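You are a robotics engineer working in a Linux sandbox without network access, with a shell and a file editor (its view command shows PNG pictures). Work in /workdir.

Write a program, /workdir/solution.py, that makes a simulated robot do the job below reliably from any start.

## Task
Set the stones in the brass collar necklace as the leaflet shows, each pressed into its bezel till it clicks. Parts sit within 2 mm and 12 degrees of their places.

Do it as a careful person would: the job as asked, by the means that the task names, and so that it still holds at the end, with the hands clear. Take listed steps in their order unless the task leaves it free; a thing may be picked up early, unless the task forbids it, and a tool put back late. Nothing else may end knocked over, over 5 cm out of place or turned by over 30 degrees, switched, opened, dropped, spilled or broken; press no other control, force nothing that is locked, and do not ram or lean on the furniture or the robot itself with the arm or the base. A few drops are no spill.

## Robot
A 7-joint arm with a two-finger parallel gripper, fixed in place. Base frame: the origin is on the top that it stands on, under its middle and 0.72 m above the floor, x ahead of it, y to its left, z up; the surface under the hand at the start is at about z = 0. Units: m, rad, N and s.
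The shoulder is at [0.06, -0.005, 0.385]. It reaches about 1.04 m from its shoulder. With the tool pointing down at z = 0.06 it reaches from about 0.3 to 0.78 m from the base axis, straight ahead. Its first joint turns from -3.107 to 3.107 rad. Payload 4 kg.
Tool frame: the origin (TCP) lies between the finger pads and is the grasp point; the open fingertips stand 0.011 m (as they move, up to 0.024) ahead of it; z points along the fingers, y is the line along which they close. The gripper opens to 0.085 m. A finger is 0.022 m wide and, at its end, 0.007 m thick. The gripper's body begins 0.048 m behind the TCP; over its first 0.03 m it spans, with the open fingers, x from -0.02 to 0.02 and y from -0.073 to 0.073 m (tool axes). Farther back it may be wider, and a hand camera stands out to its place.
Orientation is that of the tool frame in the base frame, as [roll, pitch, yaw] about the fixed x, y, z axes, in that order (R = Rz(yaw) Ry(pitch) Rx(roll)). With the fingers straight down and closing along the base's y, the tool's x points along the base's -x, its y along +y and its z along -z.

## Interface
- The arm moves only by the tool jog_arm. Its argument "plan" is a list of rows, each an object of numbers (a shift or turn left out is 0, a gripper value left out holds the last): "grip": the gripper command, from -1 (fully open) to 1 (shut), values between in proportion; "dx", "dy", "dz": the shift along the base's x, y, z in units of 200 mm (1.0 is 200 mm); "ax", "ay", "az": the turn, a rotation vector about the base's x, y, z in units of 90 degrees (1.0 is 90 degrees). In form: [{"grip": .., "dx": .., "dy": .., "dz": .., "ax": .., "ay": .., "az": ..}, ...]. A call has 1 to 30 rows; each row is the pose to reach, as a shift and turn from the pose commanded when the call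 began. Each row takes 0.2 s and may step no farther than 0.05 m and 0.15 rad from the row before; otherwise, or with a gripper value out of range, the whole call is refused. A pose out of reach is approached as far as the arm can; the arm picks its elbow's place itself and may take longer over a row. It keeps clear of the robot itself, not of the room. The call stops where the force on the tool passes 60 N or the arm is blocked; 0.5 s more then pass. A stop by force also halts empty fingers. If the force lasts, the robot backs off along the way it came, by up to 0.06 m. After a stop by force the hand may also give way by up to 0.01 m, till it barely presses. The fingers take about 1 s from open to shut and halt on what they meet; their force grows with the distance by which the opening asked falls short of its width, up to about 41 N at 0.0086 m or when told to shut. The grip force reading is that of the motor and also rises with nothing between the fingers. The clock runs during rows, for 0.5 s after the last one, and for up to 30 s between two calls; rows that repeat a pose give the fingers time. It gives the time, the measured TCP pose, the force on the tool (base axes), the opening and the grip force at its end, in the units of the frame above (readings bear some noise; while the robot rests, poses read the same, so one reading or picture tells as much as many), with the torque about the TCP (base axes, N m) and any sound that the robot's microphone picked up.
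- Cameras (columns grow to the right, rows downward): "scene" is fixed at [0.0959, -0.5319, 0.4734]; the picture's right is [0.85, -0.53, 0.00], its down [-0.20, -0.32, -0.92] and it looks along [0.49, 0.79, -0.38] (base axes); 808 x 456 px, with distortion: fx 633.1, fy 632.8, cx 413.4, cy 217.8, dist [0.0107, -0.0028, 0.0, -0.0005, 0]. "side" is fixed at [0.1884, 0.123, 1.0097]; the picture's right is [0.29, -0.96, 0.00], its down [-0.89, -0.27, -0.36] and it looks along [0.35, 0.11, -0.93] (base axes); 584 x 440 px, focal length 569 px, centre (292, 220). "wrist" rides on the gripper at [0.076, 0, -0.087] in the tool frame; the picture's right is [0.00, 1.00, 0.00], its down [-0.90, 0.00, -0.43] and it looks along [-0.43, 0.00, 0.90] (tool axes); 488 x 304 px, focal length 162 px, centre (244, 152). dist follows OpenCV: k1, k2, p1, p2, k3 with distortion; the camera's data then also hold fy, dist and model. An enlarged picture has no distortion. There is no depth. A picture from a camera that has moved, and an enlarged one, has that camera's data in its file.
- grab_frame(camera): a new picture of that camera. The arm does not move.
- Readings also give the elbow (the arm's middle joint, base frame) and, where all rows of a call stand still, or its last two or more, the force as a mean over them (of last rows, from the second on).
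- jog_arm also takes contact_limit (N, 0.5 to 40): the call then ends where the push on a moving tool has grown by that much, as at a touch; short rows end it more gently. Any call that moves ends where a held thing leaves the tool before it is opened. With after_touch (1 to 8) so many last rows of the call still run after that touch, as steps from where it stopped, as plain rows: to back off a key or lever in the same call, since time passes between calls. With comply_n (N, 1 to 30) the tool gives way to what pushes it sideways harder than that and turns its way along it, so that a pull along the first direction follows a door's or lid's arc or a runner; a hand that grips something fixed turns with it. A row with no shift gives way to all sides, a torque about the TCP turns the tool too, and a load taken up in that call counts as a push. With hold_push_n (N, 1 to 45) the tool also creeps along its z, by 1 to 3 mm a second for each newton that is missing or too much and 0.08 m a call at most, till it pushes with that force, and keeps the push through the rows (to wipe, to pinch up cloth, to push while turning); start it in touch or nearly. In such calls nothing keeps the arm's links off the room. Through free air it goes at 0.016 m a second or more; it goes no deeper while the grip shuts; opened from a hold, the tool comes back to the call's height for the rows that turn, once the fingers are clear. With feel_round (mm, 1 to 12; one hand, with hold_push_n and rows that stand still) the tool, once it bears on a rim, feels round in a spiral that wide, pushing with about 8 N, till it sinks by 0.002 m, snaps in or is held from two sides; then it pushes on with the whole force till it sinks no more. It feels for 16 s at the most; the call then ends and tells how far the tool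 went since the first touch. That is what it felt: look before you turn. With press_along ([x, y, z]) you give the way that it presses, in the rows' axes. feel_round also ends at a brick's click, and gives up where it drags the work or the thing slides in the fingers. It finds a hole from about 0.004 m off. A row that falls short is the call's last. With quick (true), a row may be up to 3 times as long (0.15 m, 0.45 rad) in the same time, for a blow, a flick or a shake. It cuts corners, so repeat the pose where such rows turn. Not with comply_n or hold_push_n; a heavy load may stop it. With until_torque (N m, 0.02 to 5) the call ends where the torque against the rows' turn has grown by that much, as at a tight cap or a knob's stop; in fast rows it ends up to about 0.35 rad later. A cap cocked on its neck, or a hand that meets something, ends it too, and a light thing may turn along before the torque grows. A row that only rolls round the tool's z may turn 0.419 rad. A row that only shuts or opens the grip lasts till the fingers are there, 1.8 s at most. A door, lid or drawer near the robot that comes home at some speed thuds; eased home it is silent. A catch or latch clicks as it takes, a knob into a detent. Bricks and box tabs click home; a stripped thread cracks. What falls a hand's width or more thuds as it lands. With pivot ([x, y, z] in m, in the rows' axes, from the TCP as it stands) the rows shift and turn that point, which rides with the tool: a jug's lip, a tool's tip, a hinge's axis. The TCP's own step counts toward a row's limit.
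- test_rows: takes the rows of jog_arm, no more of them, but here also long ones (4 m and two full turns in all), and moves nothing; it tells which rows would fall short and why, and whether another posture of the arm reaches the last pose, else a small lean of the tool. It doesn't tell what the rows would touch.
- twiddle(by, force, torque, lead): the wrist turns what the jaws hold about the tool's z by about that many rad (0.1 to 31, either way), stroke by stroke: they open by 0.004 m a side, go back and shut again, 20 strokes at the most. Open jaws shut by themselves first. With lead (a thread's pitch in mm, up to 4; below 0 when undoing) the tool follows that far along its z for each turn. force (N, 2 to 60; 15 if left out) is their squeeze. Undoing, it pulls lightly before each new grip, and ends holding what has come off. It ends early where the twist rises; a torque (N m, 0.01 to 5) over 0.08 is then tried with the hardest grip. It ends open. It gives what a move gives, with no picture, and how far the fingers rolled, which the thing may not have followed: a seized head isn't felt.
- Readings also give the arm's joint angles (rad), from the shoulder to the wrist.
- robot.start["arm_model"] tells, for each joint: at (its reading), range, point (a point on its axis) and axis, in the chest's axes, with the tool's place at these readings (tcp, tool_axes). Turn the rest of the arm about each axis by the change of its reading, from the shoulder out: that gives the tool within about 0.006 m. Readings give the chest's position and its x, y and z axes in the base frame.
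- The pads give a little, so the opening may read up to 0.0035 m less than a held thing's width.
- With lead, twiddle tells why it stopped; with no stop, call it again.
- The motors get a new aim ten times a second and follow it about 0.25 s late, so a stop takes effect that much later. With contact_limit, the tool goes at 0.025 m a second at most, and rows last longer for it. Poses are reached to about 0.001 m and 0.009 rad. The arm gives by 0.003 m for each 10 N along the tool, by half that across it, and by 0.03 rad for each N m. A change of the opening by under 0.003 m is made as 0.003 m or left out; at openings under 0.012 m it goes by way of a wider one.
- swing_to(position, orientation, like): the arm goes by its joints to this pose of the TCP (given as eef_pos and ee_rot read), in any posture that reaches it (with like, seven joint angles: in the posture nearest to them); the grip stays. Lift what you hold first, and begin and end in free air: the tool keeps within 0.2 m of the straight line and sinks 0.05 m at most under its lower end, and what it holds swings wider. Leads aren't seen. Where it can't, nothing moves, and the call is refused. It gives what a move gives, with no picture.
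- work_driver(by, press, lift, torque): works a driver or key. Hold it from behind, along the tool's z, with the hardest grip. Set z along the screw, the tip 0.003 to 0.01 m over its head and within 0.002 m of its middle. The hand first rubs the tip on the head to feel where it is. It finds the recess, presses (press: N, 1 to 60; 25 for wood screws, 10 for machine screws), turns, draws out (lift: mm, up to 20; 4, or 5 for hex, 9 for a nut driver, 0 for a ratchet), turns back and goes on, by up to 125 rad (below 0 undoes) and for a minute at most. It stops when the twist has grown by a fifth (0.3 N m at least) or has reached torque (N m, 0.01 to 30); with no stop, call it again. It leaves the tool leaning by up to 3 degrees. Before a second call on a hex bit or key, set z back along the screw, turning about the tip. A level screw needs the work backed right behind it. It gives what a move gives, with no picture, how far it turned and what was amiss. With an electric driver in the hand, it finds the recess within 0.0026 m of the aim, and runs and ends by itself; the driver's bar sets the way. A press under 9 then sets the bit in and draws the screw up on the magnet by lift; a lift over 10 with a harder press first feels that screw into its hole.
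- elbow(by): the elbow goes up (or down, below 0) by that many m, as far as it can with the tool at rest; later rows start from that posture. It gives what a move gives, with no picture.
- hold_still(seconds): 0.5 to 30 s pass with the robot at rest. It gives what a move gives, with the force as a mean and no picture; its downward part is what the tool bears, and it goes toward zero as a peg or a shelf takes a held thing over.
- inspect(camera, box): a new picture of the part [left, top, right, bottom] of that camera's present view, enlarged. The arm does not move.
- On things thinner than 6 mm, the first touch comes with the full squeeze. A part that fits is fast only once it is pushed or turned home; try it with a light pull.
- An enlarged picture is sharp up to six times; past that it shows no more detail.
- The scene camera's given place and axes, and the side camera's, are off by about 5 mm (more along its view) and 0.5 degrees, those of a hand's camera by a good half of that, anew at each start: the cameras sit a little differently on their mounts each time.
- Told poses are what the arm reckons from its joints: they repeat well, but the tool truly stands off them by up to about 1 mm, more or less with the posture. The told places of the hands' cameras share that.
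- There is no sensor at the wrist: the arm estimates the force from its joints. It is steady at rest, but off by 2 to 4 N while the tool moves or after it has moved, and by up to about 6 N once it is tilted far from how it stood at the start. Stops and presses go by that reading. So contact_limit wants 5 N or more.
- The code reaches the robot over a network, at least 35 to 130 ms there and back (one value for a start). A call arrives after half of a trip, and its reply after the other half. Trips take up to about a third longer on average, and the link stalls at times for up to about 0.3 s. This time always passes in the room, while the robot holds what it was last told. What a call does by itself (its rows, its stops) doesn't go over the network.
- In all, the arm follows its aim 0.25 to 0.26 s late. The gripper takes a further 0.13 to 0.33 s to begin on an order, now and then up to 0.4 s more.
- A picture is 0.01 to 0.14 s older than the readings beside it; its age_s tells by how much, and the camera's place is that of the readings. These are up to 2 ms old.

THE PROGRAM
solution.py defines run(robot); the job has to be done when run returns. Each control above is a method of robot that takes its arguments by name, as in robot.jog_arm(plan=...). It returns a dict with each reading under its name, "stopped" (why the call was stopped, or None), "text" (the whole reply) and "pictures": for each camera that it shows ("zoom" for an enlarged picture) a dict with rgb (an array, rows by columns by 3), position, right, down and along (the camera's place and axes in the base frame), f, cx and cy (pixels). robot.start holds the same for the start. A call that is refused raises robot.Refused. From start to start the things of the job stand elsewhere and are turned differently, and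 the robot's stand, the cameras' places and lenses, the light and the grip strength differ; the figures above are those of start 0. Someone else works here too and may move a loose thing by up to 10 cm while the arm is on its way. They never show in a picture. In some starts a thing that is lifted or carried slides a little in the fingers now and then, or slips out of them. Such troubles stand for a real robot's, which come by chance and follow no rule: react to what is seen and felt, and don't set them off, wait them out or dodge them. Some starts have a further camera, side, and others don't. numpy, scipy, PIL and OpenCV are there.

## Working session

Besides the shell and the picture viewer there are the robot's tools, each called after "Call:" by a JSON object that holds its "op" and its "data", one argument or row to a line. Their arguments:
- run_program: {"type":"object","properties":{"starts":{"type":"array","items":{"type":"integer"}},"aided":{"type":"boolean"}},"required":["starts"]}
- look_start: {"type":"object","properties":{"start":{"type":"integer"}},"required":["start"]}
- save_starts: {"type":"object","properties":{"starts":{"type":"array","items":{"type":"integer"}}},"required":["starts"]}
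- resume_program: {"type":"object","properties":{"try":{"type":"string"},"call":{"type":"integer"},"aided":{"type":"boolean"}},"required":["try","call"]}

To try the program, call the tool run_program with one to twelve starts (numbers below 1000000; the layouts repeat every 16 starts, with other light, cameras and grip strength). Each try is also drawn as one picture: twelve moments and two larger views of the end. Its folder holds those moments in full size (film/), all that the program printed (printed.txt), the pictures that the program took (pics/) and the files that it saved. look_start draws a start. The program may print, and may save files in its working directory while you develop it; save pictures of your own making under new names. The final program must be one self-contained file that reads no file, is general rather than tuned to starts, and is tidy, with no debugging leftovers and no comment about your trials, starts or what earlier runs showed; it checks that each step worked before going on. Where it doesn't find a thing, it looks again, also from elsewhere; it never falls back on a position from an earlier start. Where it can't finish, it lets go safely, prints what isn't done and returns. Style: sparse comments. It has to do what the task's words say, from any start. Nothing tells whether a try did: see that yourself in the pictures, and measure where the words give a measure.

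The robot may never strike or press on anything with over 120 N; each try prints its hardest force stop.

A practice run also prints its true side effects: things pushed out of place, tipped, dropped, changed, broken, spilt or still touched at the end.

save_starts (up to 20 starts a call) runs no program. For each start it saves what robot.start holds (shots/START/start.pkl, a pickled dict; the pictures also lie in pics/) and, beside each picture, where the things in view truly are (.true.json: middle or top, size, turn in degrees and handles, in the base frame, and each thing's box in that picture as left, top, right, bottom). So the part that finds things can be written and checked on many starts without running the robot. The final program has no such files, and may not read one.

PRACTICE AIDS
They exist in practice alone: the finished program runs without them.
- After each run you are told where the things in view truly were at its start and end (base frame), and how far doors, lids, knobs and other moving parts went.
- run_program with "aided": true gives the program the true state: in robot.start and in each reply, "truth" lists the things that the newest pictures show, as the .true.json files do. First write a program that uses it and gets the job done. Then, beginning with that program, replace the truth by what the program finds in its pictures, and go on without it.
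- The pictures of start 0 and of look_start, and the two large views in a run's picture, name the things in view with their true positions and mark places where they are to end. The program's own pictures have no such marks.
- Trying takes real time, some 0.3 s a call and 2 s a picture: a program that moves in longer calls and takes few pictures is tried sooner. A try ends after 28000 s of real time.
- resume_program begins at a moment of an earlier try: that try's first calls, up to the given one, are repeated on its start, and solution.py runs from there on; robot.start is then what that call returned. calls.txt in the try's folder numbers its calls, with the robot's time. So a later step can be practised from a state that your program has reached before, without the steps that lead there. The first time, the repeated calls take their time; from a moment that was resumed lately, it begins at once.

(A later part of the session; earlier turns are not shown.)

View /workdir/tmp/g.png

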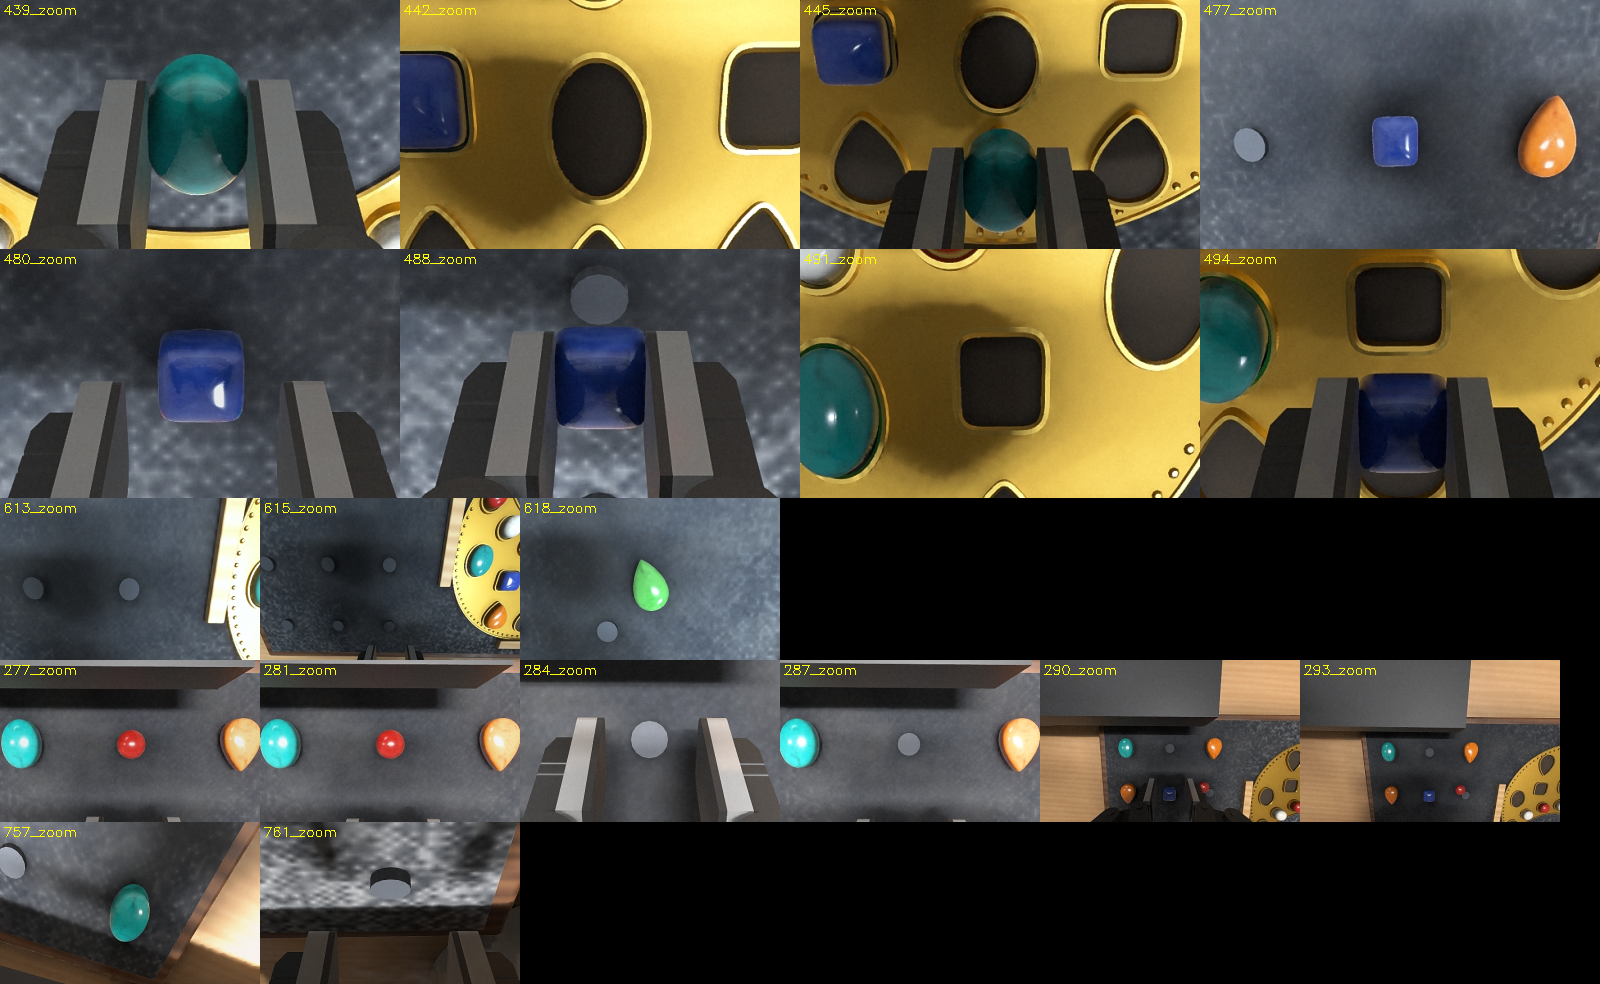

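Call:
{"op": "run_program", "data": {
  "starts": [40,88,83,48,49,50,52,53,55,57,58,59]
}}

```text
start 40: the program ran to its end; ended at 862 s after 687 calls; force stops 0; side effects: none; picture: runs/032_start40/film.png
truly, at the start (base frame, m): red round stone middle [0.142, 0.529, 0.034], turned -90.0 degrees; white round stone middle [0.202, 0.239, 0.034], turned -90.0 degrees; red round stone middle [0.142, 0.184, 0.034], turned -90.0 degrees; white round stone middle [0.262, 0.584, 0.034], turned -90.0 degrees; red round stone middle [0.202, 0.584, 0.034], turned -90.0 degrees; white round stone middle [0.142, 0.639, 0.034], turned -90.0 degrees; red round stone middle [0.262, 0.184, 0.034], turned -90.0 degrees; teal oval stone middle [0.142, 0.129, 0.034], turned -90.0 degrees; blue square stone middle [0.202, 0.184, 0.034], turned -90.0 degrees; teal oval stone middle [0.142, 0.584, 0.034], turned -90.0 degrees; blue square stone middle [0.262, 0.639, 0.034], turned -90.0 degrees; teal oval stone middle [0.202, 0.639, 0.034], turned -90.0 degrees; orange drop stone middle [0.142, 0.239, 0.034], turned -90.0 degrees; green drop stone middle [0.202, 0.529, 0.034], turned -90.0 degrees; orange drop stone middle [0.202, 0.129, 0.034], turned -90.0 degrees; collar necklace leaflet middle [0.518, 0.4, 0.133], turned -90.0 degrees
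truly, at the end (base frame, m): red round stone middle [0.249, 0.452, 0.031], turned -46.0 degrees; white round stone middle [0.231, 0.337, 0.031], turned -90.0 degrees; red round stone middle [0.249, 0.319, 0.031], turned -179.0 degrees; white round stone middle [0.231, 0.433, 0.031], turned -90.0 degrees; red round stone middle [0.219, 0.411, 0.031], turned -90.0 degrees; white round stone middle [0.215, 0.385, 0.031], turned -105.0 degrees; red round stone middle [0.219, 0.36, 0.031], turned -105.0 degrees; teal oval stone middle [0.206, 0.319, 0.031], turned 89.0 degrees; blue square stone middle [0.19, 0.351, 0.031], turned -90.0 degrees; teal oval stone middle [0.206, 0.451, 0.031], turned -90.0 degrees; blue square stone middle [0.19, 0.42, 0.031], turned -91.0 degrees; teal oval stone middle [0.185, 0.385, 0.031], turned -91.0 degrees; orange drop stone middle [0.156, 0.42, 0.031], turned -91.0 degrees; green drop stone middle [0.152, 0.385, 0.031], turned -90.0 degrees; orange drop stone middle [0.156, 0.35, 0.031], turned -90.0 degrees; brass collar middle [0.245, 0.385, 0.027], turned -90.0 degrees
15 of 15 stones clicked home.

start 88: the program ran to its end; ended at 833 s after 662 calls; force stops 0; side effects: none; picture: runs/032_start88/film.png
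truly, at the start (base frame, m): red round stone middle [0.142, 0.529, 0.034], turned -90.0 degrees; white round stone middle [0.202, 0.239, 0.034], turned -90.0 degrees; red round stone middle [0.142, 0.184, 0.034], turned -90.0 degrees; white round stone middle [0.262, 0.584, 0.034], turned -90.0 degrees; red round stone middle [0.202, 0.584, 0.034], turned -90.0 degrees; white round stone middle [0.142, 0.639, 0.034], turned -90.0 degrees; red round stone middle [0.262, 0.184, 0.034], turned -90.0 degrees; teal oval stone middle [0.142, 0.129, 0.034], turned -90.0 degrees; blue square stone middle [0.202, 0.184, 0.034], turned -90.0 degrees; teal oval stone middle [0.142, 0.584, 0.034], turned -90.0 degrees; blue square stone middle [0.262, 0.639, 0.034], turned -90.0 degrees; teal oval stone middle [0.202, 0.639, 0.034], turned -90.0 degrees; orange drop stone middle [0.142, 0.239, 0.034], turned -90.0 degrees; green drop stone middle [0.202, 0.529, 0.034], turned -90.0 degrees; orange drop stone middle [0.202, 0.129, 0.034], turned -90.0 degrees; brass collar middle [0.245, 0.384, 0.027], turned -90.0 degrees
truly, at the end (base frame, m): red round stone middle [0.25, 0.451, 0.031], turned -59.0 degrees; white round stone middle [0.216, 0.385, 0.031], turned -151.0 degrees; red round stone middle [0.249, 0.319, 0.031], turned 29.0 degrees; white round stone middle [0.231, 0.433, 0.031], turned -75.0 degrees; red round stone middle [0.22, 0.41, 0.031], turned -90.0 degrees; white round stone middle [0.231, 0.337, 0.031], turned -105.0 degrees; red round stone middle [0.22, 0.36, 0.031], turned -105.0 degrees; teal oval stone middle [0.207, 0.319, 0.031], turned 89.0 degrees; blue square stone middle [0.191, 0.35, 0.031], turned -90.0 degrees; teal oval stone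 middle [0.207, 0.451, 0.031], turned -91.0 degrees; blue square stone middle [0.191, 0.42, 0.031], turned -91.0 degrees; teal oval stone middle [0.186, 0.385, 0.031], turned -91.0 degrees; orange drop stone middle [0.157, 0.35, 0.031], turned -90.0 degrees; green drop stone middle [0.153, 0.385, 0.031], turned -90.0 degrees; orange drop stone middle [0.157, 0.42, 0.031], turned -90.0 degrees; brass collar middle [0.246, 0.385, 0.027], turned -90.0 degrees
15 of 15 stones clicked home.

start 83: the program ran to its end; ended at 840 s after 674 calls; force stops 0; side effects: none; picture: runs/032_start83/film.png
truly, at the start (base frame, m): red round stone middle [0.142, 0.529, 0.034], turned -90.0 degrees; white round stone middle [0.202, 0.239, 0.034], turned -90.0 degrees; red round stone middle [0.142, 0.184, 0.034], turned -90.0 degrees; white round stone middle [0.262, 0.584, 0.034], turned -90.0 degrees; red round stone middle [0.202, 0.584, 0.034], turned -90.0 degrees; white round stone middle [0.142, 0.639, 0.034], turned -90.0 degrees; red round stone middle [0.262, 0.184, 0.034], turned -90.0 degrees; teal oval stone middle [0.142, 0.129, 0.034], turned -90.0 degrees; blue square stone middle [0.202, 0.184, 0.034], turned -90.0 degrees; teal oval stone middle [0.142, 0.584, 0.034], turned -90.0 degrees; blue square stone middle [0.262, 0.639, 0.034], turned -90.0 degrees; teal oval stone middle [0.202, 0.639, 0.034], turned -90.0 degrees; orange drop stone middle [0.142, 0.239, 0.034], turned -90.0 degrees; green drop stone middle [0.202, 0.529, 0.034], turned -90.0 degrees; orange drop stone middle [0.202, 0.129, 0.034], turned -90.0 degrees; collar necklace leaflet middle [0.522, 0.384, 0.133], turned -90.0 degrees
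truly, at the end (base frame, m): red round stone middle [0.249, 0.451, 0.031], turned -60.0 degrees; white round stone middle [0.215, 0.384, 0.031], turned 15.0 degrees; red round stone middle [0.249, 0.318, 0.031], turned -172.0 degrees; white round stone middle [0.231, 0.433, 0.031], turned -75.0 degrees; red round stone middle [0.219, 0.41, 0.031], turned -74.0 degrees; white round stone middle [0.231, 0.336, 0.031], turned -105.0 degrees; red round stone middle [0.219, 0.359, 0.031], turned -76.0 degrees; teal oval stone middle [0.206, 0.319, 0.031], turned -89.0 degrees; blue square stone middle [0.191, 0.35, 0.031], turned -90.0 degrees; teal oval stone middle [0.206, 0.45, 0.031], turned -91.0 degrees; blue square stone middle [0.19, 0.419, 0.031], turned -90.0 degrees; teal oval stone middle [0.185, 0.384, 0.031], turned -98.0 degrees; orange drop stone middle [0.156, 0.419, 0.031], turned -90.0 degrees; green drop stone middle [0.152, 0.384, 0.031], turned -91.0 degrees; orange drop stone middle [0.156, 0.349, 0.031], turned -90.0 degrees; brass collar middle [0.245, 0.384, 0.027], turned -90.0 degrees
15 of 15 stones clicked home.

start 48: the program ran to its end; ended at 717 s after 627 calls; force stops 0; side effects: none; picture: runs/032_start48/film.png
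truly, at the start (base frame, m): red round stone middle [0.581, 0.309, 0.034], turned -135.0 degrees; white round stone middle [0.418, 0.061, 0.034], turned -135.0 degrees; red round stone middle [0.337, 0.065, 0.034], turned -135.0 degrees; white round stone middle [0.704, 0.263, 0.034], turned -135.0 degrees; red round stone middle [0.662, 0.305, 0.034], turned -135.0 degrees; white round stone middle [0.658, 0.387, 0.034], turned -135.0 degrees; red round stone middle [0.421, -0.02, 0.034], turned -135.0 degrees; teal oval stone middle [0.298, 0.026, 0.034], turned -135.0 degrees; blue square stone middle [0.379, 0.023, 0.034], turned -135.0 degrees; teal oval stone middle [0.619, 0.348, 0.034], turned -135.0 degrees; blue square stone middle [0.743, 0.302, 0.034], turned -135.0 degrees; teal oval stone middle [0.701, 0.344, 0.034], turned -135.0 degrees; orange drop stone middle [0.375, 0.104, 0.034], turned -135.0 degrees; green drop stone middle [0.623, 0.266, 0.034], turned -135.0 degrees; orange drop stone middle [0.34, -0.016, 0.034], turned -135.0 degrees
truly, at the end (base frame, m): red round stone middle [0.602, 0.178, 0.031], turned -103.0 degrees; white round stone middle [0.531, 0.155, 0.031], turned -75.0 degrees; red round stone middle [0.508, 0.084, 0.031], turned -178.0 degrees; white round stone middle [0.576, 0.178, 0.031], turned -120.0 degrees; red round stone middle [0.552, 0.17, 0.031], turned -135.0 degrees; white round stone middle [0.508, 0.11, 0.031], turned -135.0 degrees; red round stone middle [0.516, 0.134, 0.031], turned -106.0 degrees; teal oval stone middle [0.478, 0.115, 0.031], turned -136.0 degrees; blue square stone middle [0.489, 0.148, 0.031], turned -135.0 degrees; teal oval stone middle [0.571, 0.208, 0.031], turned -135.0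 degrees; blue square stone middle [0.538, 0.197, 0.031], turned 135.0 degrees; teal oval stone middle [0.51, 0.176, 0.031], turned -135.0 degrees; orange drop stone middle [0.514, 0.221, 0.031], turned -135.0 degrees; green drop stone middle [0.486, 0.2, 0.031], turned -134.0 degrees; orange drop stone middle [0.465, 0.172, 0.031], turned -135.0 degrees; brass collar middle [0.552, 0.134, 0.027], turned -135.0 degrees
15 of 15 stones clicked home.

start 49: the program ran to its end; ended at 773 s after 640 calls; force stops 0; side effects: none; picture: runs/032_start49/film.png
truly, at the start (base frame, m): red round stone middle [0.545, 0.274, 0.034], turned -135.0 degrees; white round stone middle [0.383, 0.026, 0.034], turned -135.0 degrees; red round stone middle [0.301, 0.03, 0.034], turned -135.0 degrees; white round stone middle [0.669, 0.228, 0.034], turned -135.0 degrees; red round stone middle [0.627, 0.27, 0.034], turned -135.0 degrees; white round stone middle [0.623, 0.351, 0.034], turned -135.0 degrees; red round stone middle [0.386, -0.055, 0.034], turned -135.0 degrees; teal oval stone middle [0.262, -0.009, 0.034], turned -135.0 degrees; blue square stone middle [0.344, -0.013, 0.034], turned -135.0 degrees; teal oval stone middle [0.584, 0.312, 0.034], turned -135.0 degrees; blue square stone middle [0.708, 0.266, 0.034], turned -135.0 degrees; teal oval stone middle [0.665, 0.309, 0.034], turned -135.0 degrees; orange drop stone middle [0.34, 0.069, 0.034], turned -135.0 degrees; green drop stone middle [0.588, 0.231, 0.034], turned -135.0 degrees; orange drop stone middle [0.305, -0.052, 0.034], turned -135.0 degrees; collar necklace leaflet middle [0.711, -0.098, 0.133], turned -135.0 degrees
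truly, at the end (base frame, m): red round stone middle [0.567, 0.142, 0.031], turned -164.0 degrees; white round stone middle [0.496, 0.119, 0.031], turned -75.0 degrees; red round stone middle [0.473, 0.049, 0.031], turned -120.0 degrees; white round stone middle [0.541, 0.142, 0.031], turned -75.0 degrees; red round stone middle [0.517, 0.134, 0.031], turned -135.0 degrees; white round stone middle [0.473, 0.074, 0.031], turned -150.0 degrees; red round stone middle [0.481, 0.099, 0.031], turned -105.0 degrees; teal oval stone middle [0.443, 0.079, 0.031], turned -135.0 degrees; blue square stone middle [0.454, 0.112, 0.031], turned -46.0 degrees; teal oval stone middle [0.536, 0.172, 0.031], turned -136.0 degrees; blue square stone middle [0.503, 0.161, 0.031], turned 135.0 degrees; teal oval stone middle [0.475, 0.141, 0.031], turned -135.0 degrees; orange drop stone middle [0.479, 0.186, 0.031], turned -134.0 degrees; green drop stone middle [0.451, 0.164, 0.031], turned -134.0 degrees; orange drop stone middle [0.43, 0.136, 0.031], turned -134.0 degrees; brass collar middle [0.517, 0.098, 0.027], turned -135.0 degrees
15 of 15 stones clicked home.

start 50: the program ran to its end; ended at 814 s after 659 calls; force stops 0; side effects: none; picture: runs/032_start50/film.png
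truly, at the start (base frame, m): red round stone middle [0.581, 0.38, 0.034], turned -135.0 degrees; white round stone middle [0.418, 0.132, 0.034], turned -135.0 degrees; red round stone middle [0.337, 0.136, 0.034], turned -135.0 degrees; white round stone middle [0.704, 0.334, 0.034], turned -135.0 degrees; red round stone middle [0.662, 0.376, 0.034], turned -135.0 degrees; white round stone middle [0.658, 0.457, 0.034], turned -135.0 degrees; red round stone middle [0.421, 0.051, 0.034], turned -135.0 degrees; teal oval stone middle [0.298, 0.097, 0.034], turned -135.0 degrees; blue square stone middle [0.379, 0.093, 0.034], turned -135.0 degrees; teal oval stone middle [0.62, 0.418, 0.034], turned -135.0 degrees; blue square stone middle [0.743, 0.372, 0.034], turned -135.0 degrees; teal oval stone middle [0.701, 0.415, 0.034], turned -135.0 degrees; orange drop stone middle [0.376, 0.175, 0.034], turned -135.0 degrees; green drop stone middle [0.623, 0.337, 0.034], turned -135.0 degrees; orange drop stone middle [0.34, 0.054, 0.034], turned -135.0 degrees
truly, at the end (base frame, m): red round stone middle [0.601, 0.248, 0.031], turned -135.0 degrees; white round stone middle [0.53, 0.225, 0.031], turned -89.0 degrees; red round stone middle [0.507, 0.154, 0.031], turned -165.0 degrees; white round stone middle [0.576, 0.248, 0.031], turned -105.0 degrees; red round stone middle [0.551, 0.24, 0.031], turned -120.0 degrees; white round stone middle [0.507, 0.18, 0.031], turned -135.0 degrees; red round stone middle [0.515, 0.205, 0.031], turned -105.0 degrees; teal oval stone middle [0.478, 0.185, 0.031], turned -135.0 degrees; blue square stone middle [0.489, 0.218, 0.031], turned -135.0 degrees; teal oval stone middle [0.571, 0.278, 0.031], turned -135.0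 degrees; blue square stone middle [0.538, 0.267, 0.031], turned -45.0 degrees; teal oval stone middle [0.509, 0.247, 0.031], turned 45.0 degrees; orange drop stone middle [0.514, 0.292, 0.031], turned -135.0 degrees; green drop stone middle [0.486, 0.27, 0.031], turned -135.0 degrees; orange drop stone middle [0.464, 0.242, 0.031], turned -135.0 degrees; brass collar middle [0.552, 0.204, 0.027], turned -135.0 degrees
15 of 15 stones clicked home.

start 52: the program ran to its end; ended at 1096 s after 891 calls; force stops 0; side effects: none; picture: runs/032_start52/film.png
truly, at the start (base frame, m): red round stone middle [0.581, 0.309, 0.034], turned -135.0 degrees; white round stone middle [0.418, 0.061, 0.034], turned -135.0 degrees; red round stone middle [0.337, 0.065, 0.034], turned -135.0 degrees; white round stone middle [0.704, 0.263, 0.034], turned -135.0 degrees; red round stone middle [0.662, 0.305, 0.034], turned -135.0 degrees; white round stone middle [0.658, 0.387, 0.034], turned -135.0 degrees; red round stone middle [0.421, -0.02, 0.034], turned -135.0 degrees; teal oval stone middle [0.298, 0.026, 0.034], turned -135.0 degrees; blue square stone middle [0.379, 0.023, 0.034], turned -135.0 degrees; teal oval stone middle [0.619, 0.348, 0.034], turned -135.0 degrees; blue square stone middle [0.743, 0.302, 0.034], turned -135.0 degrees; teal oval stone middle [0.701, 0.344, 0.034], turned -135.0 degrees; orange drop stone middle [0.375, 0.104, 0.034], turned -135.0 degrees; green drop stone middle [0.623, 0.266, 0.034], turned -135.0 degrees; orange drop stone middle [0.34, -0.016, 0.034], turned -135.0 degrees; brass collar middle [0.551, 0.133, 0.027], turned -135.0 degrees
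truly, at the end (base frame, m): red round stone middle [0.602, 0.178, 0.031], turned -104.0 degrees; white round stone middle [0.531, 0.155, 0.031], turned -75.0 degrees; red round stone middle [0.508, 0.084, 0.031], turned -180.0 degrees; white round stone middle [0.576, 0.178, 0.031], turned -93.0 degrees; red round stone middle [0.552, 0.17, 0.031], turned -135.0 degrees; white round stone middle [0.508, 0.11, 0.031], turned -135.0 degrees; red round stone middle [0.516, 0.134, 0.031], turned -105.0 degrees; teal oval stone middle [0.479, 0.114, 0.031], turned -135.0 degrees; blue square stone middle [0.489, 0.148, 0.031], turned -135.0 degrees; teal oval stone middle [0.572, 0.208, 0.031], turned -135.0 degrees; blue square stone middle [0.538, 0.197, 0.031], turned 45.0 degrees; teal oval stone middle [0.51, 0.176, 0.031], turned -135.0 degrees; orange drop stone middle [0.514, 0.221, 0.031], turned -135.0 degrees; green drop stone middle [0.487, 0.199, 0.031], turned -135.0 degrees; orange drop stone middle [0.465, 0.171, 0.031], turned -135.0 degrees; brass collar middle [0.553, 0.133, 0.027], turned -135.0 degrees
15 of 15 stones clicked home.

start 53: the program ran to its end; ended at 826 s after 661 calls; force stops 0; side effects: none; picture: runs/032_start53/film.png
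truly, at the start (base frame, m): red round stone middle [0.475, 0.344, 0.034], turned -135.0 degrees; white round stone middle [0.312, 0.097, 0.034], turned -135.0 degrees; red round stone middle [0.231, 0.1, 0.034], turned -135.0 degrees; white round stone middle [0.598, 0.298, 0.034], turned -135.0 degrees; red round stone middle [0.556, 0.341, 0.034], turned -135.0 degrees; white round stone middle [0.552, 0.422, 0.034], turned -135.0 degrees; red round stone middle [0.315, 0.015, 0.034], turned -135.0 degrees; teal oval stone middle [0.192, 0.061, 0.034], turned -135.0 degrees; blue square stone middle [0.273, 0.058, 0.034], turned -135.0 degrees; teal oval stone middle [0.513, 0.383, 0.034], turned -135.0 degrees; blue square stone middle [0.637, 0.337, 0.034], turned -135.0 degrees; teal oval stone middle [0.595, 0.38, 0.034], turned -135.0 degrees; orange drop stone middle [0.269, 0.139, 0.034], turned -135.0 degrees; green drop stone middle [0.517, 0.302, 0.034], turned -135.0 degrees; orange drop stone middle [0.234, 0.019, 0.034], turned -135.0 degrees; brass collar middle [0.445, 0.169, 0.027], turned -135.0 degrees
truly, at the end (base frame, m): red round stone middle [0.495, 0.214, 0.031], turned -104.0 degrees; white round stone middle [0.424, 0.191, 0.031], turned -44.0 degrees; red round stone middle [0.4, 0.121, 0.031], turned -120.0 degrees; white round stone middle [0.469, 0.214, 0.031], turned -120.0 degrees; red round stone middle [0.445, 0.206, 0.031], turned -135.0 degrees; white round stone middle [0.401, 0.146, 0.031], turned -135.0 degrees; red round stone middle [0.409, 0.171, 0.031], turned -75.0 degrees; teal oval stone middle [0.371, 0.151, 0.031], turned -136.0 degrees; blue square stone middle [0.382, 0.184, 0.031], turned -46.0 degrees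; teal oval stone middle [0.465, 0.244, 0.031], turned -135.0 degrees; blue square stone middle [0.431, 0.233, 0.031], turned -135.0 degrees; teal oval stone middle [0.403, 0.213, 0.031], turned -136.0 degrees; orange drop stone middle [0.407, 0.258, 0.031], turned -134.0 degrees; green drop stone middle [0.38, 0.236, 0.031], turned -135.0 degrees; orange drop stone middle [0.358, 0.208, 0.031], turned -134.0 degrees; brass collar middle [0.445, 0.17, 0.027], turned -135.0 degrees
15 of 15 stones clicked home.

start 55: the program ran to its end; ended at 785 s after 622 calls; force stops 0; side effects: none; picture: runs/032_start55/film.png
truly, at the start (base frame, m): red round stone middle [0.545, 0.344, 0.034], turned -135.0 degrees; white round stone middle [0.383, 0.097, 0.034], turned -135.0 degrees; red round stone middle [0.301, 0.1, 0.034], turned -135.0 degrees; white round stone middle [0.669, 0.298, 0.034], turned -135.0 degrees; red round stone middle [0.627, 0.341, 0.034], turned -135.0 degrees; white round stone middle [0.623, 0.422, 0.034], turned -135.0 degrees; red round stone middle [0.386, 0.015, 0.034], turned -135.0 degrees; teal oval stone middle [0.262, 0.061, 0.034], turned -135.0 degrees; blue square stone middle [0.344, 0.058, 0.034], turned -135.0 degrees; teal oval stone middle [0.584, 0.383, 0.034], turned -135.0 degrees; blue square stone middle [0.708, 0.337, 0.034], turned -135.0 degrees; teal oval stone middle [0.665, 0.38, 0.034], turned -135.0 degrees; orange drop stone middle [0.34, 0.139, 0.034], turned -135.0 degrees; green drop stone middle [0.588, 0.302, 0.034], turned -135.0 degrees; orange drop stone middle [0.305, 0.019, 0.034], turned -135.0 degrees; collar necklace leaflet middle [0.733, 0.0, 0.133], turned -136.0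 degrees
truly, at the end (base frame, m): red round stone middle [0.567, 0.213, 0.031], turned -105.0 degrees; white round stone middle [0.496, 0.191, 0.031], turned -90.0 degrees; red round stone middle [0.472, 0.12, 0.031], turned -107.0 degrees; white round stone middle [0.541, 0.213, 0.031], turned -120.0 degrees; red round stone middle [0.516, 0.205, 0.031], turned -120.0 degrees; white round stone middle [0.472, 0.146, 0.031], turned -135.0 degrees; red round stone middle [0.48, 0.17, 0.031], turned -60.0 degrees; teal oval stone middle [0.443, 0.151, 0.031], turned -136.0 degrees; blue square stone middle [0.454, 0.184, 0.031], turned -135.0 degrees; teal oval stone middle [0.537, 0.243, 0.031], turned -137.0 degrees; blue square stone middle [0.503, 0.232, 0.031], turned -135.0 degrees; teal oval stone middle [0.475, 0.212, 0.031], turned -135.0 degrees; orange drop stone middle [0.479, 0.257, 0.031], turned -136.0 degrees; green drop stone middle [0.451, 0.235, 0.031], turned -136.0 degrees; orange drop stone middle [0.429, 0.208, 0.031], turned -135.0 degrees; brass collar middle [0.517, 0.169, 0.027], turned -135.0 degrees
15 of 15 stones clicked home.

start 57: the program ran to its end; ended at 787 s after 657 calls; force stops 0; side effects: none; picture: runs/032_start57/film.png
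truly, at the start (base frame, m): red round stone middle [0.545, 0.344, 0.034], turned -135.0 degrees; white round stone middle [0.383, 0.097, 0.034], turned -135.0 degrees; red round stone middle [0.301, 0.1, 0.034], turned -135.0 degrees; white round stone middle [0.669, 0.298, 0.034], turned -135.0 degrees; red round stone middle [0.627, 0.341, 0.034], turned -135.0 degrees; white round stone middle [0.623, 0.422, 0.034], turned -135.0 degrees; red round stone middle [0.386, 0.015, 0.034], turned -135.0 degrees; teal oval stone middle [0.262, 0.061, 0.034], turned -135.0 degrees; blue square stone middle [0.344, 0.058, 0.034], turned -135.0 degrees; teal oval stone middle [0.584, 0.383, 0.034], turned -135.0 degrees; blue square stone middle [0.708, 0.337, 0.034], turned -135.0 degrees; teal oval stone middle [0.665, 0.38, 0.034], turned -135.0 degrees; orange drop stone middle [0.34, 0.139, 0.034], turned -135.0 degrees; green drop stone middle [0.588, 0.302, 0.034], turned -135.0 degrees; orange drop stone middle [0.305, 0.019, 0.034], turned -135.0 degrees; brass collar middle [0.516, 0.169, 0.027], turned -135.0 degrees
truly, at the end (base frame, m): red round stone middle [0.566, 0.214, 0.031], turned -105.0 degrees; white round stone middle [0.495, 0.191, 0.031], turned -75.0 degrees; red round stone middle [0.472, 0.12, 0.031], turned -106.0 degrees; white round stone middle [0.54, 0.214, 0.031], turned -147.0 degrees; red round stone middle [0.516, 0.206, 0.031], turned -121.0 degrees; white round stone middle [0.472, 0.145, 0.031], turned -135.0 degrees; red round stone middle [0.48, 0.17, 0.031], turned -60.0 degrees; teal oval stone middle [0.442, 0.15, 0.031], turned -135.0 degrees; blue square stone middle [0.453, 0.183, 0.031], turned -135.0 degrees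; teal oval stone middle [0.535, 0.243, 0.031], turned -135.0 degrees; blue square stone middle [0.502, 0.232, 0.031], turned -135.0 degrees; teal oval stone middle [0.474, 0.212, 0.031], turned -135.0 degrees; orange drop stone middle [0.478, 0.257, 0.031], turned -135.0 degrees; green drop stone middle [0.45, 0.235, 0.031], turned -135.0 degrees; orange drop stone middle [0.429, 0.207, 0.031], turned -134.0 degrees; brass collar middle [0.516, 0.169, 0.027], turned -135.0 degrees
15 of 15 stones clicked home.

start 58: the program ran to its end; ended at 717 s after 608 calls; force stops 0; side effects: none; picture: runs/032_start58/film.png
truly, at the start (base frame, m): red round stone middle [0.581, 0.309, 0.034], turned -135.0 degrees; white round stone middle [0.418, 0.061, 0.034], turned -135.0 degrees; red round stone middle [0.337, 0.065, 0.034], turned -135.0 degrees; white round stone middle [0.704, 0.263, 0.034], turned -135.0 degrees; red round stone middle [0.662, 0.305, 0.034], turned -135.0 degrees; white round stone middle [0.658, 0.387, 0.034], turned -135.0 degrees; red round stone middle [0.421, -0.02, 0.034], turned -135.0 degrees; teal oval stone middle [0.298, 0.026, 0.034], turned -135.0 degrees; blue square stone middle [0.379, 0.023, 0.034], turned -135.0 degrees; teal oval stone middle [0.619, 0.348, 0.034], turned -135.0 degrees; blue square stone middle [0.743, 0.302, 0.034], turned -135.0 degrees; teal oval stone middle [0.701, 0.344, 0.034], turned -135.0 degrees; orange drop stone middle [0.375, 0.104, 0.034], turned -135.0 degrees; green drop stone middle [0.623, 0.266, 0.034], turned -135.0 degrees; orange drop stone middle [0.34, -0.016, 0.034], turned -135.0 degrees; brass collar middle [0.551, 0.133, 0.027], turned -135.0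 degrees
truly, at the end (base frame, m): red round stone middle [0.602, 0.178, 0.031], turned -165.0 degrees; white round stone middle [0.531, 0.155, 0.031], turned -75.0 degrees; red round stone middle [0.508, 0.084, 0.031], turned -180.0 degrees; white round stone middle [0.577, 0.178, 0.031], turned -90.0 degrees; red round stone middle [0.552, 0.17, 0.031], turned -135.0 degrees; white round stone middle [0.508, 0.11, 0.031], turned -135.0 degrees; red round stone middle [0.516, 0.134, 0.031], turned -105.0 degrees; teal oval stone middle [0.479, 0.114, 0.031], turned -134.0 degrees; blue square stone middle [0.49, 0.148, 0.031], turned -135.0 degrees; teal oval stone middle [0.572, 0.207, 0.031], turned -136.0 degrees; blue square stone middle [0.539, 0.197, 0.031], turned 136.0 degrees; teal oval stone middle [0.51, 0.176, 0.031], turned -135.0 degrees; orange drop stone middle [0.515, 0.221, 0.031], turned -135.0 degrees; green drop stone middle [0.487, 0.199, 0.031], turned -136.0 degrees; orange drop stone middle [0.465, 0.172, 0.031], turned -135.0 degrees; brass collar middle [0.553, 0.133, 0.027], turned -135.0 degrees
15 of 15 stones clicked home.

start 59: the program ran to its end; ended at 725 s after 634 calls; force stops 0; side effects: none; picture: runs/032_start59/film.png
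truly, at the start (base frame, m): red round stone middle [0.581, 0.309, 0.034], turned -135.0 degrees; white round stone middle [0.418, 0.061, 0.034], turned -135.0 degrees; red round stone middle [0.337, 0.065, 0.034], turned -135.0 degrees; white round stone middle [0.704, 0.263, 0.034], turned -135.0 degrees; red round stone middle [0.662, 0.305, 0.034], turned -135.0 degrees; white round stone middle [0.658, 0.387, 0.034], turned -135.0 degrees; red round stone middle [0.421, -0.02, 0.034], turned -135.0 degrees; teal oval stone middle [0.298, 0.026, 0.034], turned -135.0 degrees; blue square stone middle [0.379, 0.023, 0.034], turned -135.0 degrees; teal oval stone middle [0.619, 0.348, 0.034], turned -135.0 degrees; blue square stone middle [0.743, 0.302, 0.034], turned -135.0 degrees; teal oval stone middle [0.701, 0.344, 0.034], turned -135.0 degrees; orange drop stone middle [0.375, 0.104, 0.034], turned -135.0 degrees; green drop stone middle [0.623, 0.266, 0.034], turned -135.0 degrees; orange drop stone middle [0.34, -0.016, 0.034], turned -135.0 degrees; collar necklace leaflet middle [0.788, -0.013, 0.133], turned -135.0 degrees
truly, at the end (base frame, m): red round stone middle [0.601, 0.178, 0.031], turned -165.0 degrees; white round stone middle [0.53, 0.156, 0.031], turned -76.0 degrees; red round stone middle [0.507, 0.085, 0.031], turned -180.0 degrees; white round stone middle [0.575, 0.178, 0.031], turned -89.0 degrees; red round stone middle [0.551, 0.171, 0.031], turned -136.0 degrees; white round stone middle [0.507, 0.111, 0.031], turned -135.0 degrees; red round stone middle [0.515, 0.135, 0.031], turned -105.0 degrees; teal oval stone middle [0.477, 0.116, 0.031], turned -135.0 degrees; blue square stone middle [0.488, 0.149, 0.031],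 turned -135.0 degrees; teal oval stone middle [0.571, 0.208, 0.031], turned -135.0 degrees; blue square stone middle [0.538, 0.197, 0.031], turned 135.0 degrees; teal oval stone middle [0.509, 0.177, 0.031], turned -135.0 degrees; orange drop stone middle [0.514, 0.222, 0.031], turned -136.0 degrees; green drop stone middle [0.486, 0.201, 0.031], turned -135.0 degrees; orange drop stone middle [0.464, 0.173, 0.031], turned -136.0 degrees; brass collar middle [0.551, 0.134, 0.027], turned -135.0 degrees
15 of 15 stones clicked home.
```

```bash
cd /workdir && ls && wc -l src/*.py solution.py && python3 tmp/story.py runs/032_start* | grep -v ": | G OK$" | head -150
```

```text
__pycache__
build.sh
dev0.py
log.txt
pics
runs
shots
solution.py
src
src_v1
src_v2
src_v3
start0
tmp
   177 src/a_model.py
   412 src/b_vision.py
   255 src/c_arm.py
   132 src/d_room.py
   363 src/e_job.py
   456 src/f_set.py
    22 src/g_run.py
    23 src/x1.py
    30 src/x2.py
    12 src/x3.py
    34 src/x4.py
    71 src/x5.py
    27 src/x6.py
    61 src/x7.py
    24 src/x8.py
     7 src/z_dbg.py
  1824 solution.py
  3930 total
===== runs/032_start40
 s2
226 red [ 25.3 -25.5]: | G OK s1
262 white [ 48.1 -13.9]: | ex6 G OK
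316 red [66.2 4.2]: | g(0.6>0.6) pd | G OK
504 blue [ 34.5 -53.9]: | g(-0.3>-0.3) pd | G OK
576 teal [ 65.7 -38.1]: | g(-0.8>-0.8) pd | G OK
665 orange [-35. -88.]: | g(0.9>0.9) pd | G OK
777 orange [ 35. -88.]: | g(-0.5>-0.5) pd | G OK
===== runs/032_start48
62 red [-66.2 4.2]: | G top OK
375 blue [-34.5 -53.9]: | g(0.1>0.1) pd | G OK
433 teal [ 0. -59.5]: | g(0.1>0.1) pd | G OK
524 teal [ 65.7 -38.1]: | g(-0.3>-0.3) pd | G OK
===== runs/032_start49
293 red [66.2 4.2]: | g(-0.3>-0.3) pd | G OK
517 teal [ 65.7 -38.1]: | g(-0.5>-0.5) pd | G OK
586 orange [-35. -88.]: | gone | ex0 g(-0.3>-0.3) pd | G OK
704 orange [ 35. -88.]: | g(-0.3>-0.3) pd | G OK
===== runs/032_start50
107 white [-48.1 -13.9]: | g(0.1>0.1) pd | G OK
288 white [ 48.1 -13.9]: | g(0.1>0.1) pd | G OK
427 blue [-34.5 -53.9]: | g(0.3>0.3) pd | G OK
493 teal [ 0. -59.5]: | g(-0.5>-0.5) pd | G OK
613 teal [ 65.7 -38.1]: | g(-0.3>-0.3) pd | G OK
===== runs/032_start52
104 white [-48.1 -13.9]: | G pd | G OK
396 blue [-34.5 -53.9]: | g(0.1>0.1) pd | G TF LOST s1 | ex0 G OK
496 teal [ 0. -59.5]: | g(0.1>0.1) pd | G OK
588 teal [ 65.7 -38.1]: | g(-0.3>-0.3) pd | G OK
735 orange [ 35. -88.]: | G TF LOST s1 | ex171 g(-0.5>1.0) pd | ex89 g(-0.1>1.0) pd LOST s18 TF s14 | ex91 g(0.0>1.0) w21.2/24 miss pd | ex0 G OK
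===== runs/032_start53
214 red [ 25.3 -25.5]: | g(-0.3>-0.3) pd | G OK
318 red [66.2 4.2]: | g(-0.3>-0.3) pd | G OK
512 blue [ 34.5 -53.9]: | g(-0.3>-0.3) pd | G OK
575 teal [ 65.7 -38.1]: | g(-0.6>-0.6) pd | G OK
650 orange [-35. -88.]: | g(-0.5>-0.5) pd | G OK
750 orange [ 35. -88.]: | g(-0.5>-0.5) pd | G OK
===== runs/032_start55
292 red [66.2 4.2]: | g(-0.1>-0.1) pd | G OK
409 blue [-34.5 -53.9]: | g(-0.1>-0.1) pd | G OK
555 teal [ 65.7 -38.1]: | g(-0.5>-0.5) pd | G OK
714 orange [ 35. -88.]: | g(-0.3>-0.3) pd | G OK
===== runs/032_start57
288 red [66.2 4.2]: | g(-0.1>-0.1) pd | G OK
397 blue [-34.5 -53.9]: | g(-0.1>-0.1) pd | G OK
538 teal [ 65.7 -38.1]: | g(-0.5>-0.5) pd | G OK
691 orange [ 35. -88.]: | g(-0.3>-0.3) pd | G pd | G OK
===== runs/032_start58
362 blue [-34.5 -53.9]: | g(0.1>0.1) pd | G OK
420 teal [ 0. -59.5]: | g(0.1>0.1) pd | G OK
515 teal [ 65.7 -38.1]: | g(-0.3>-0.3) pd | G OK
===== runs/032_start59
374 blue [-34.5 -53.9]: | g(0.1>0.1) pd | G OK
431 teal [ 0. -59.5]: | g(0.1>0.1) pd | G OK
525 teal [ 65.7 -38.1]: | g(-0.3>-0.3) pd | G OK
===== runs/032_start83
 s1
297 red [66.2 4.2]: | g(0.6>0.6) pd | G OK
456 teal [ 0. -59.5]: | G top OK
518 blue [ 34.5 -53.9]: | g(-0.3>-0.3) pd | G OK
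588 teal [ 65.7 -38.1]: | g(-0.6>-0.6) pd | G OK
650 orange [-35. -88.]: | g(-0.6>-0.6) pd | G OK
755 orange [ 35. -88.]: | g(-0.5>-0.5) pd | G OK
===== runs/032_start88
278 red [66.2 4.2]: | g(-0.8>-0.8) pd | G OK
467 blue [ 34.5 -53.9]: | g(-0.3>-0.3) pd | G OK
539 teal [ 65.7 -38.1]: | g(-0.8>-0.8) pd | G OK
610 orange [-35. -88.]: | gone2 | g(-0.5>-0.5) pd | G OK
733 orange [ 35. -88.]: | gone | ex6 g(0.9>0.9) pd | G OK
```

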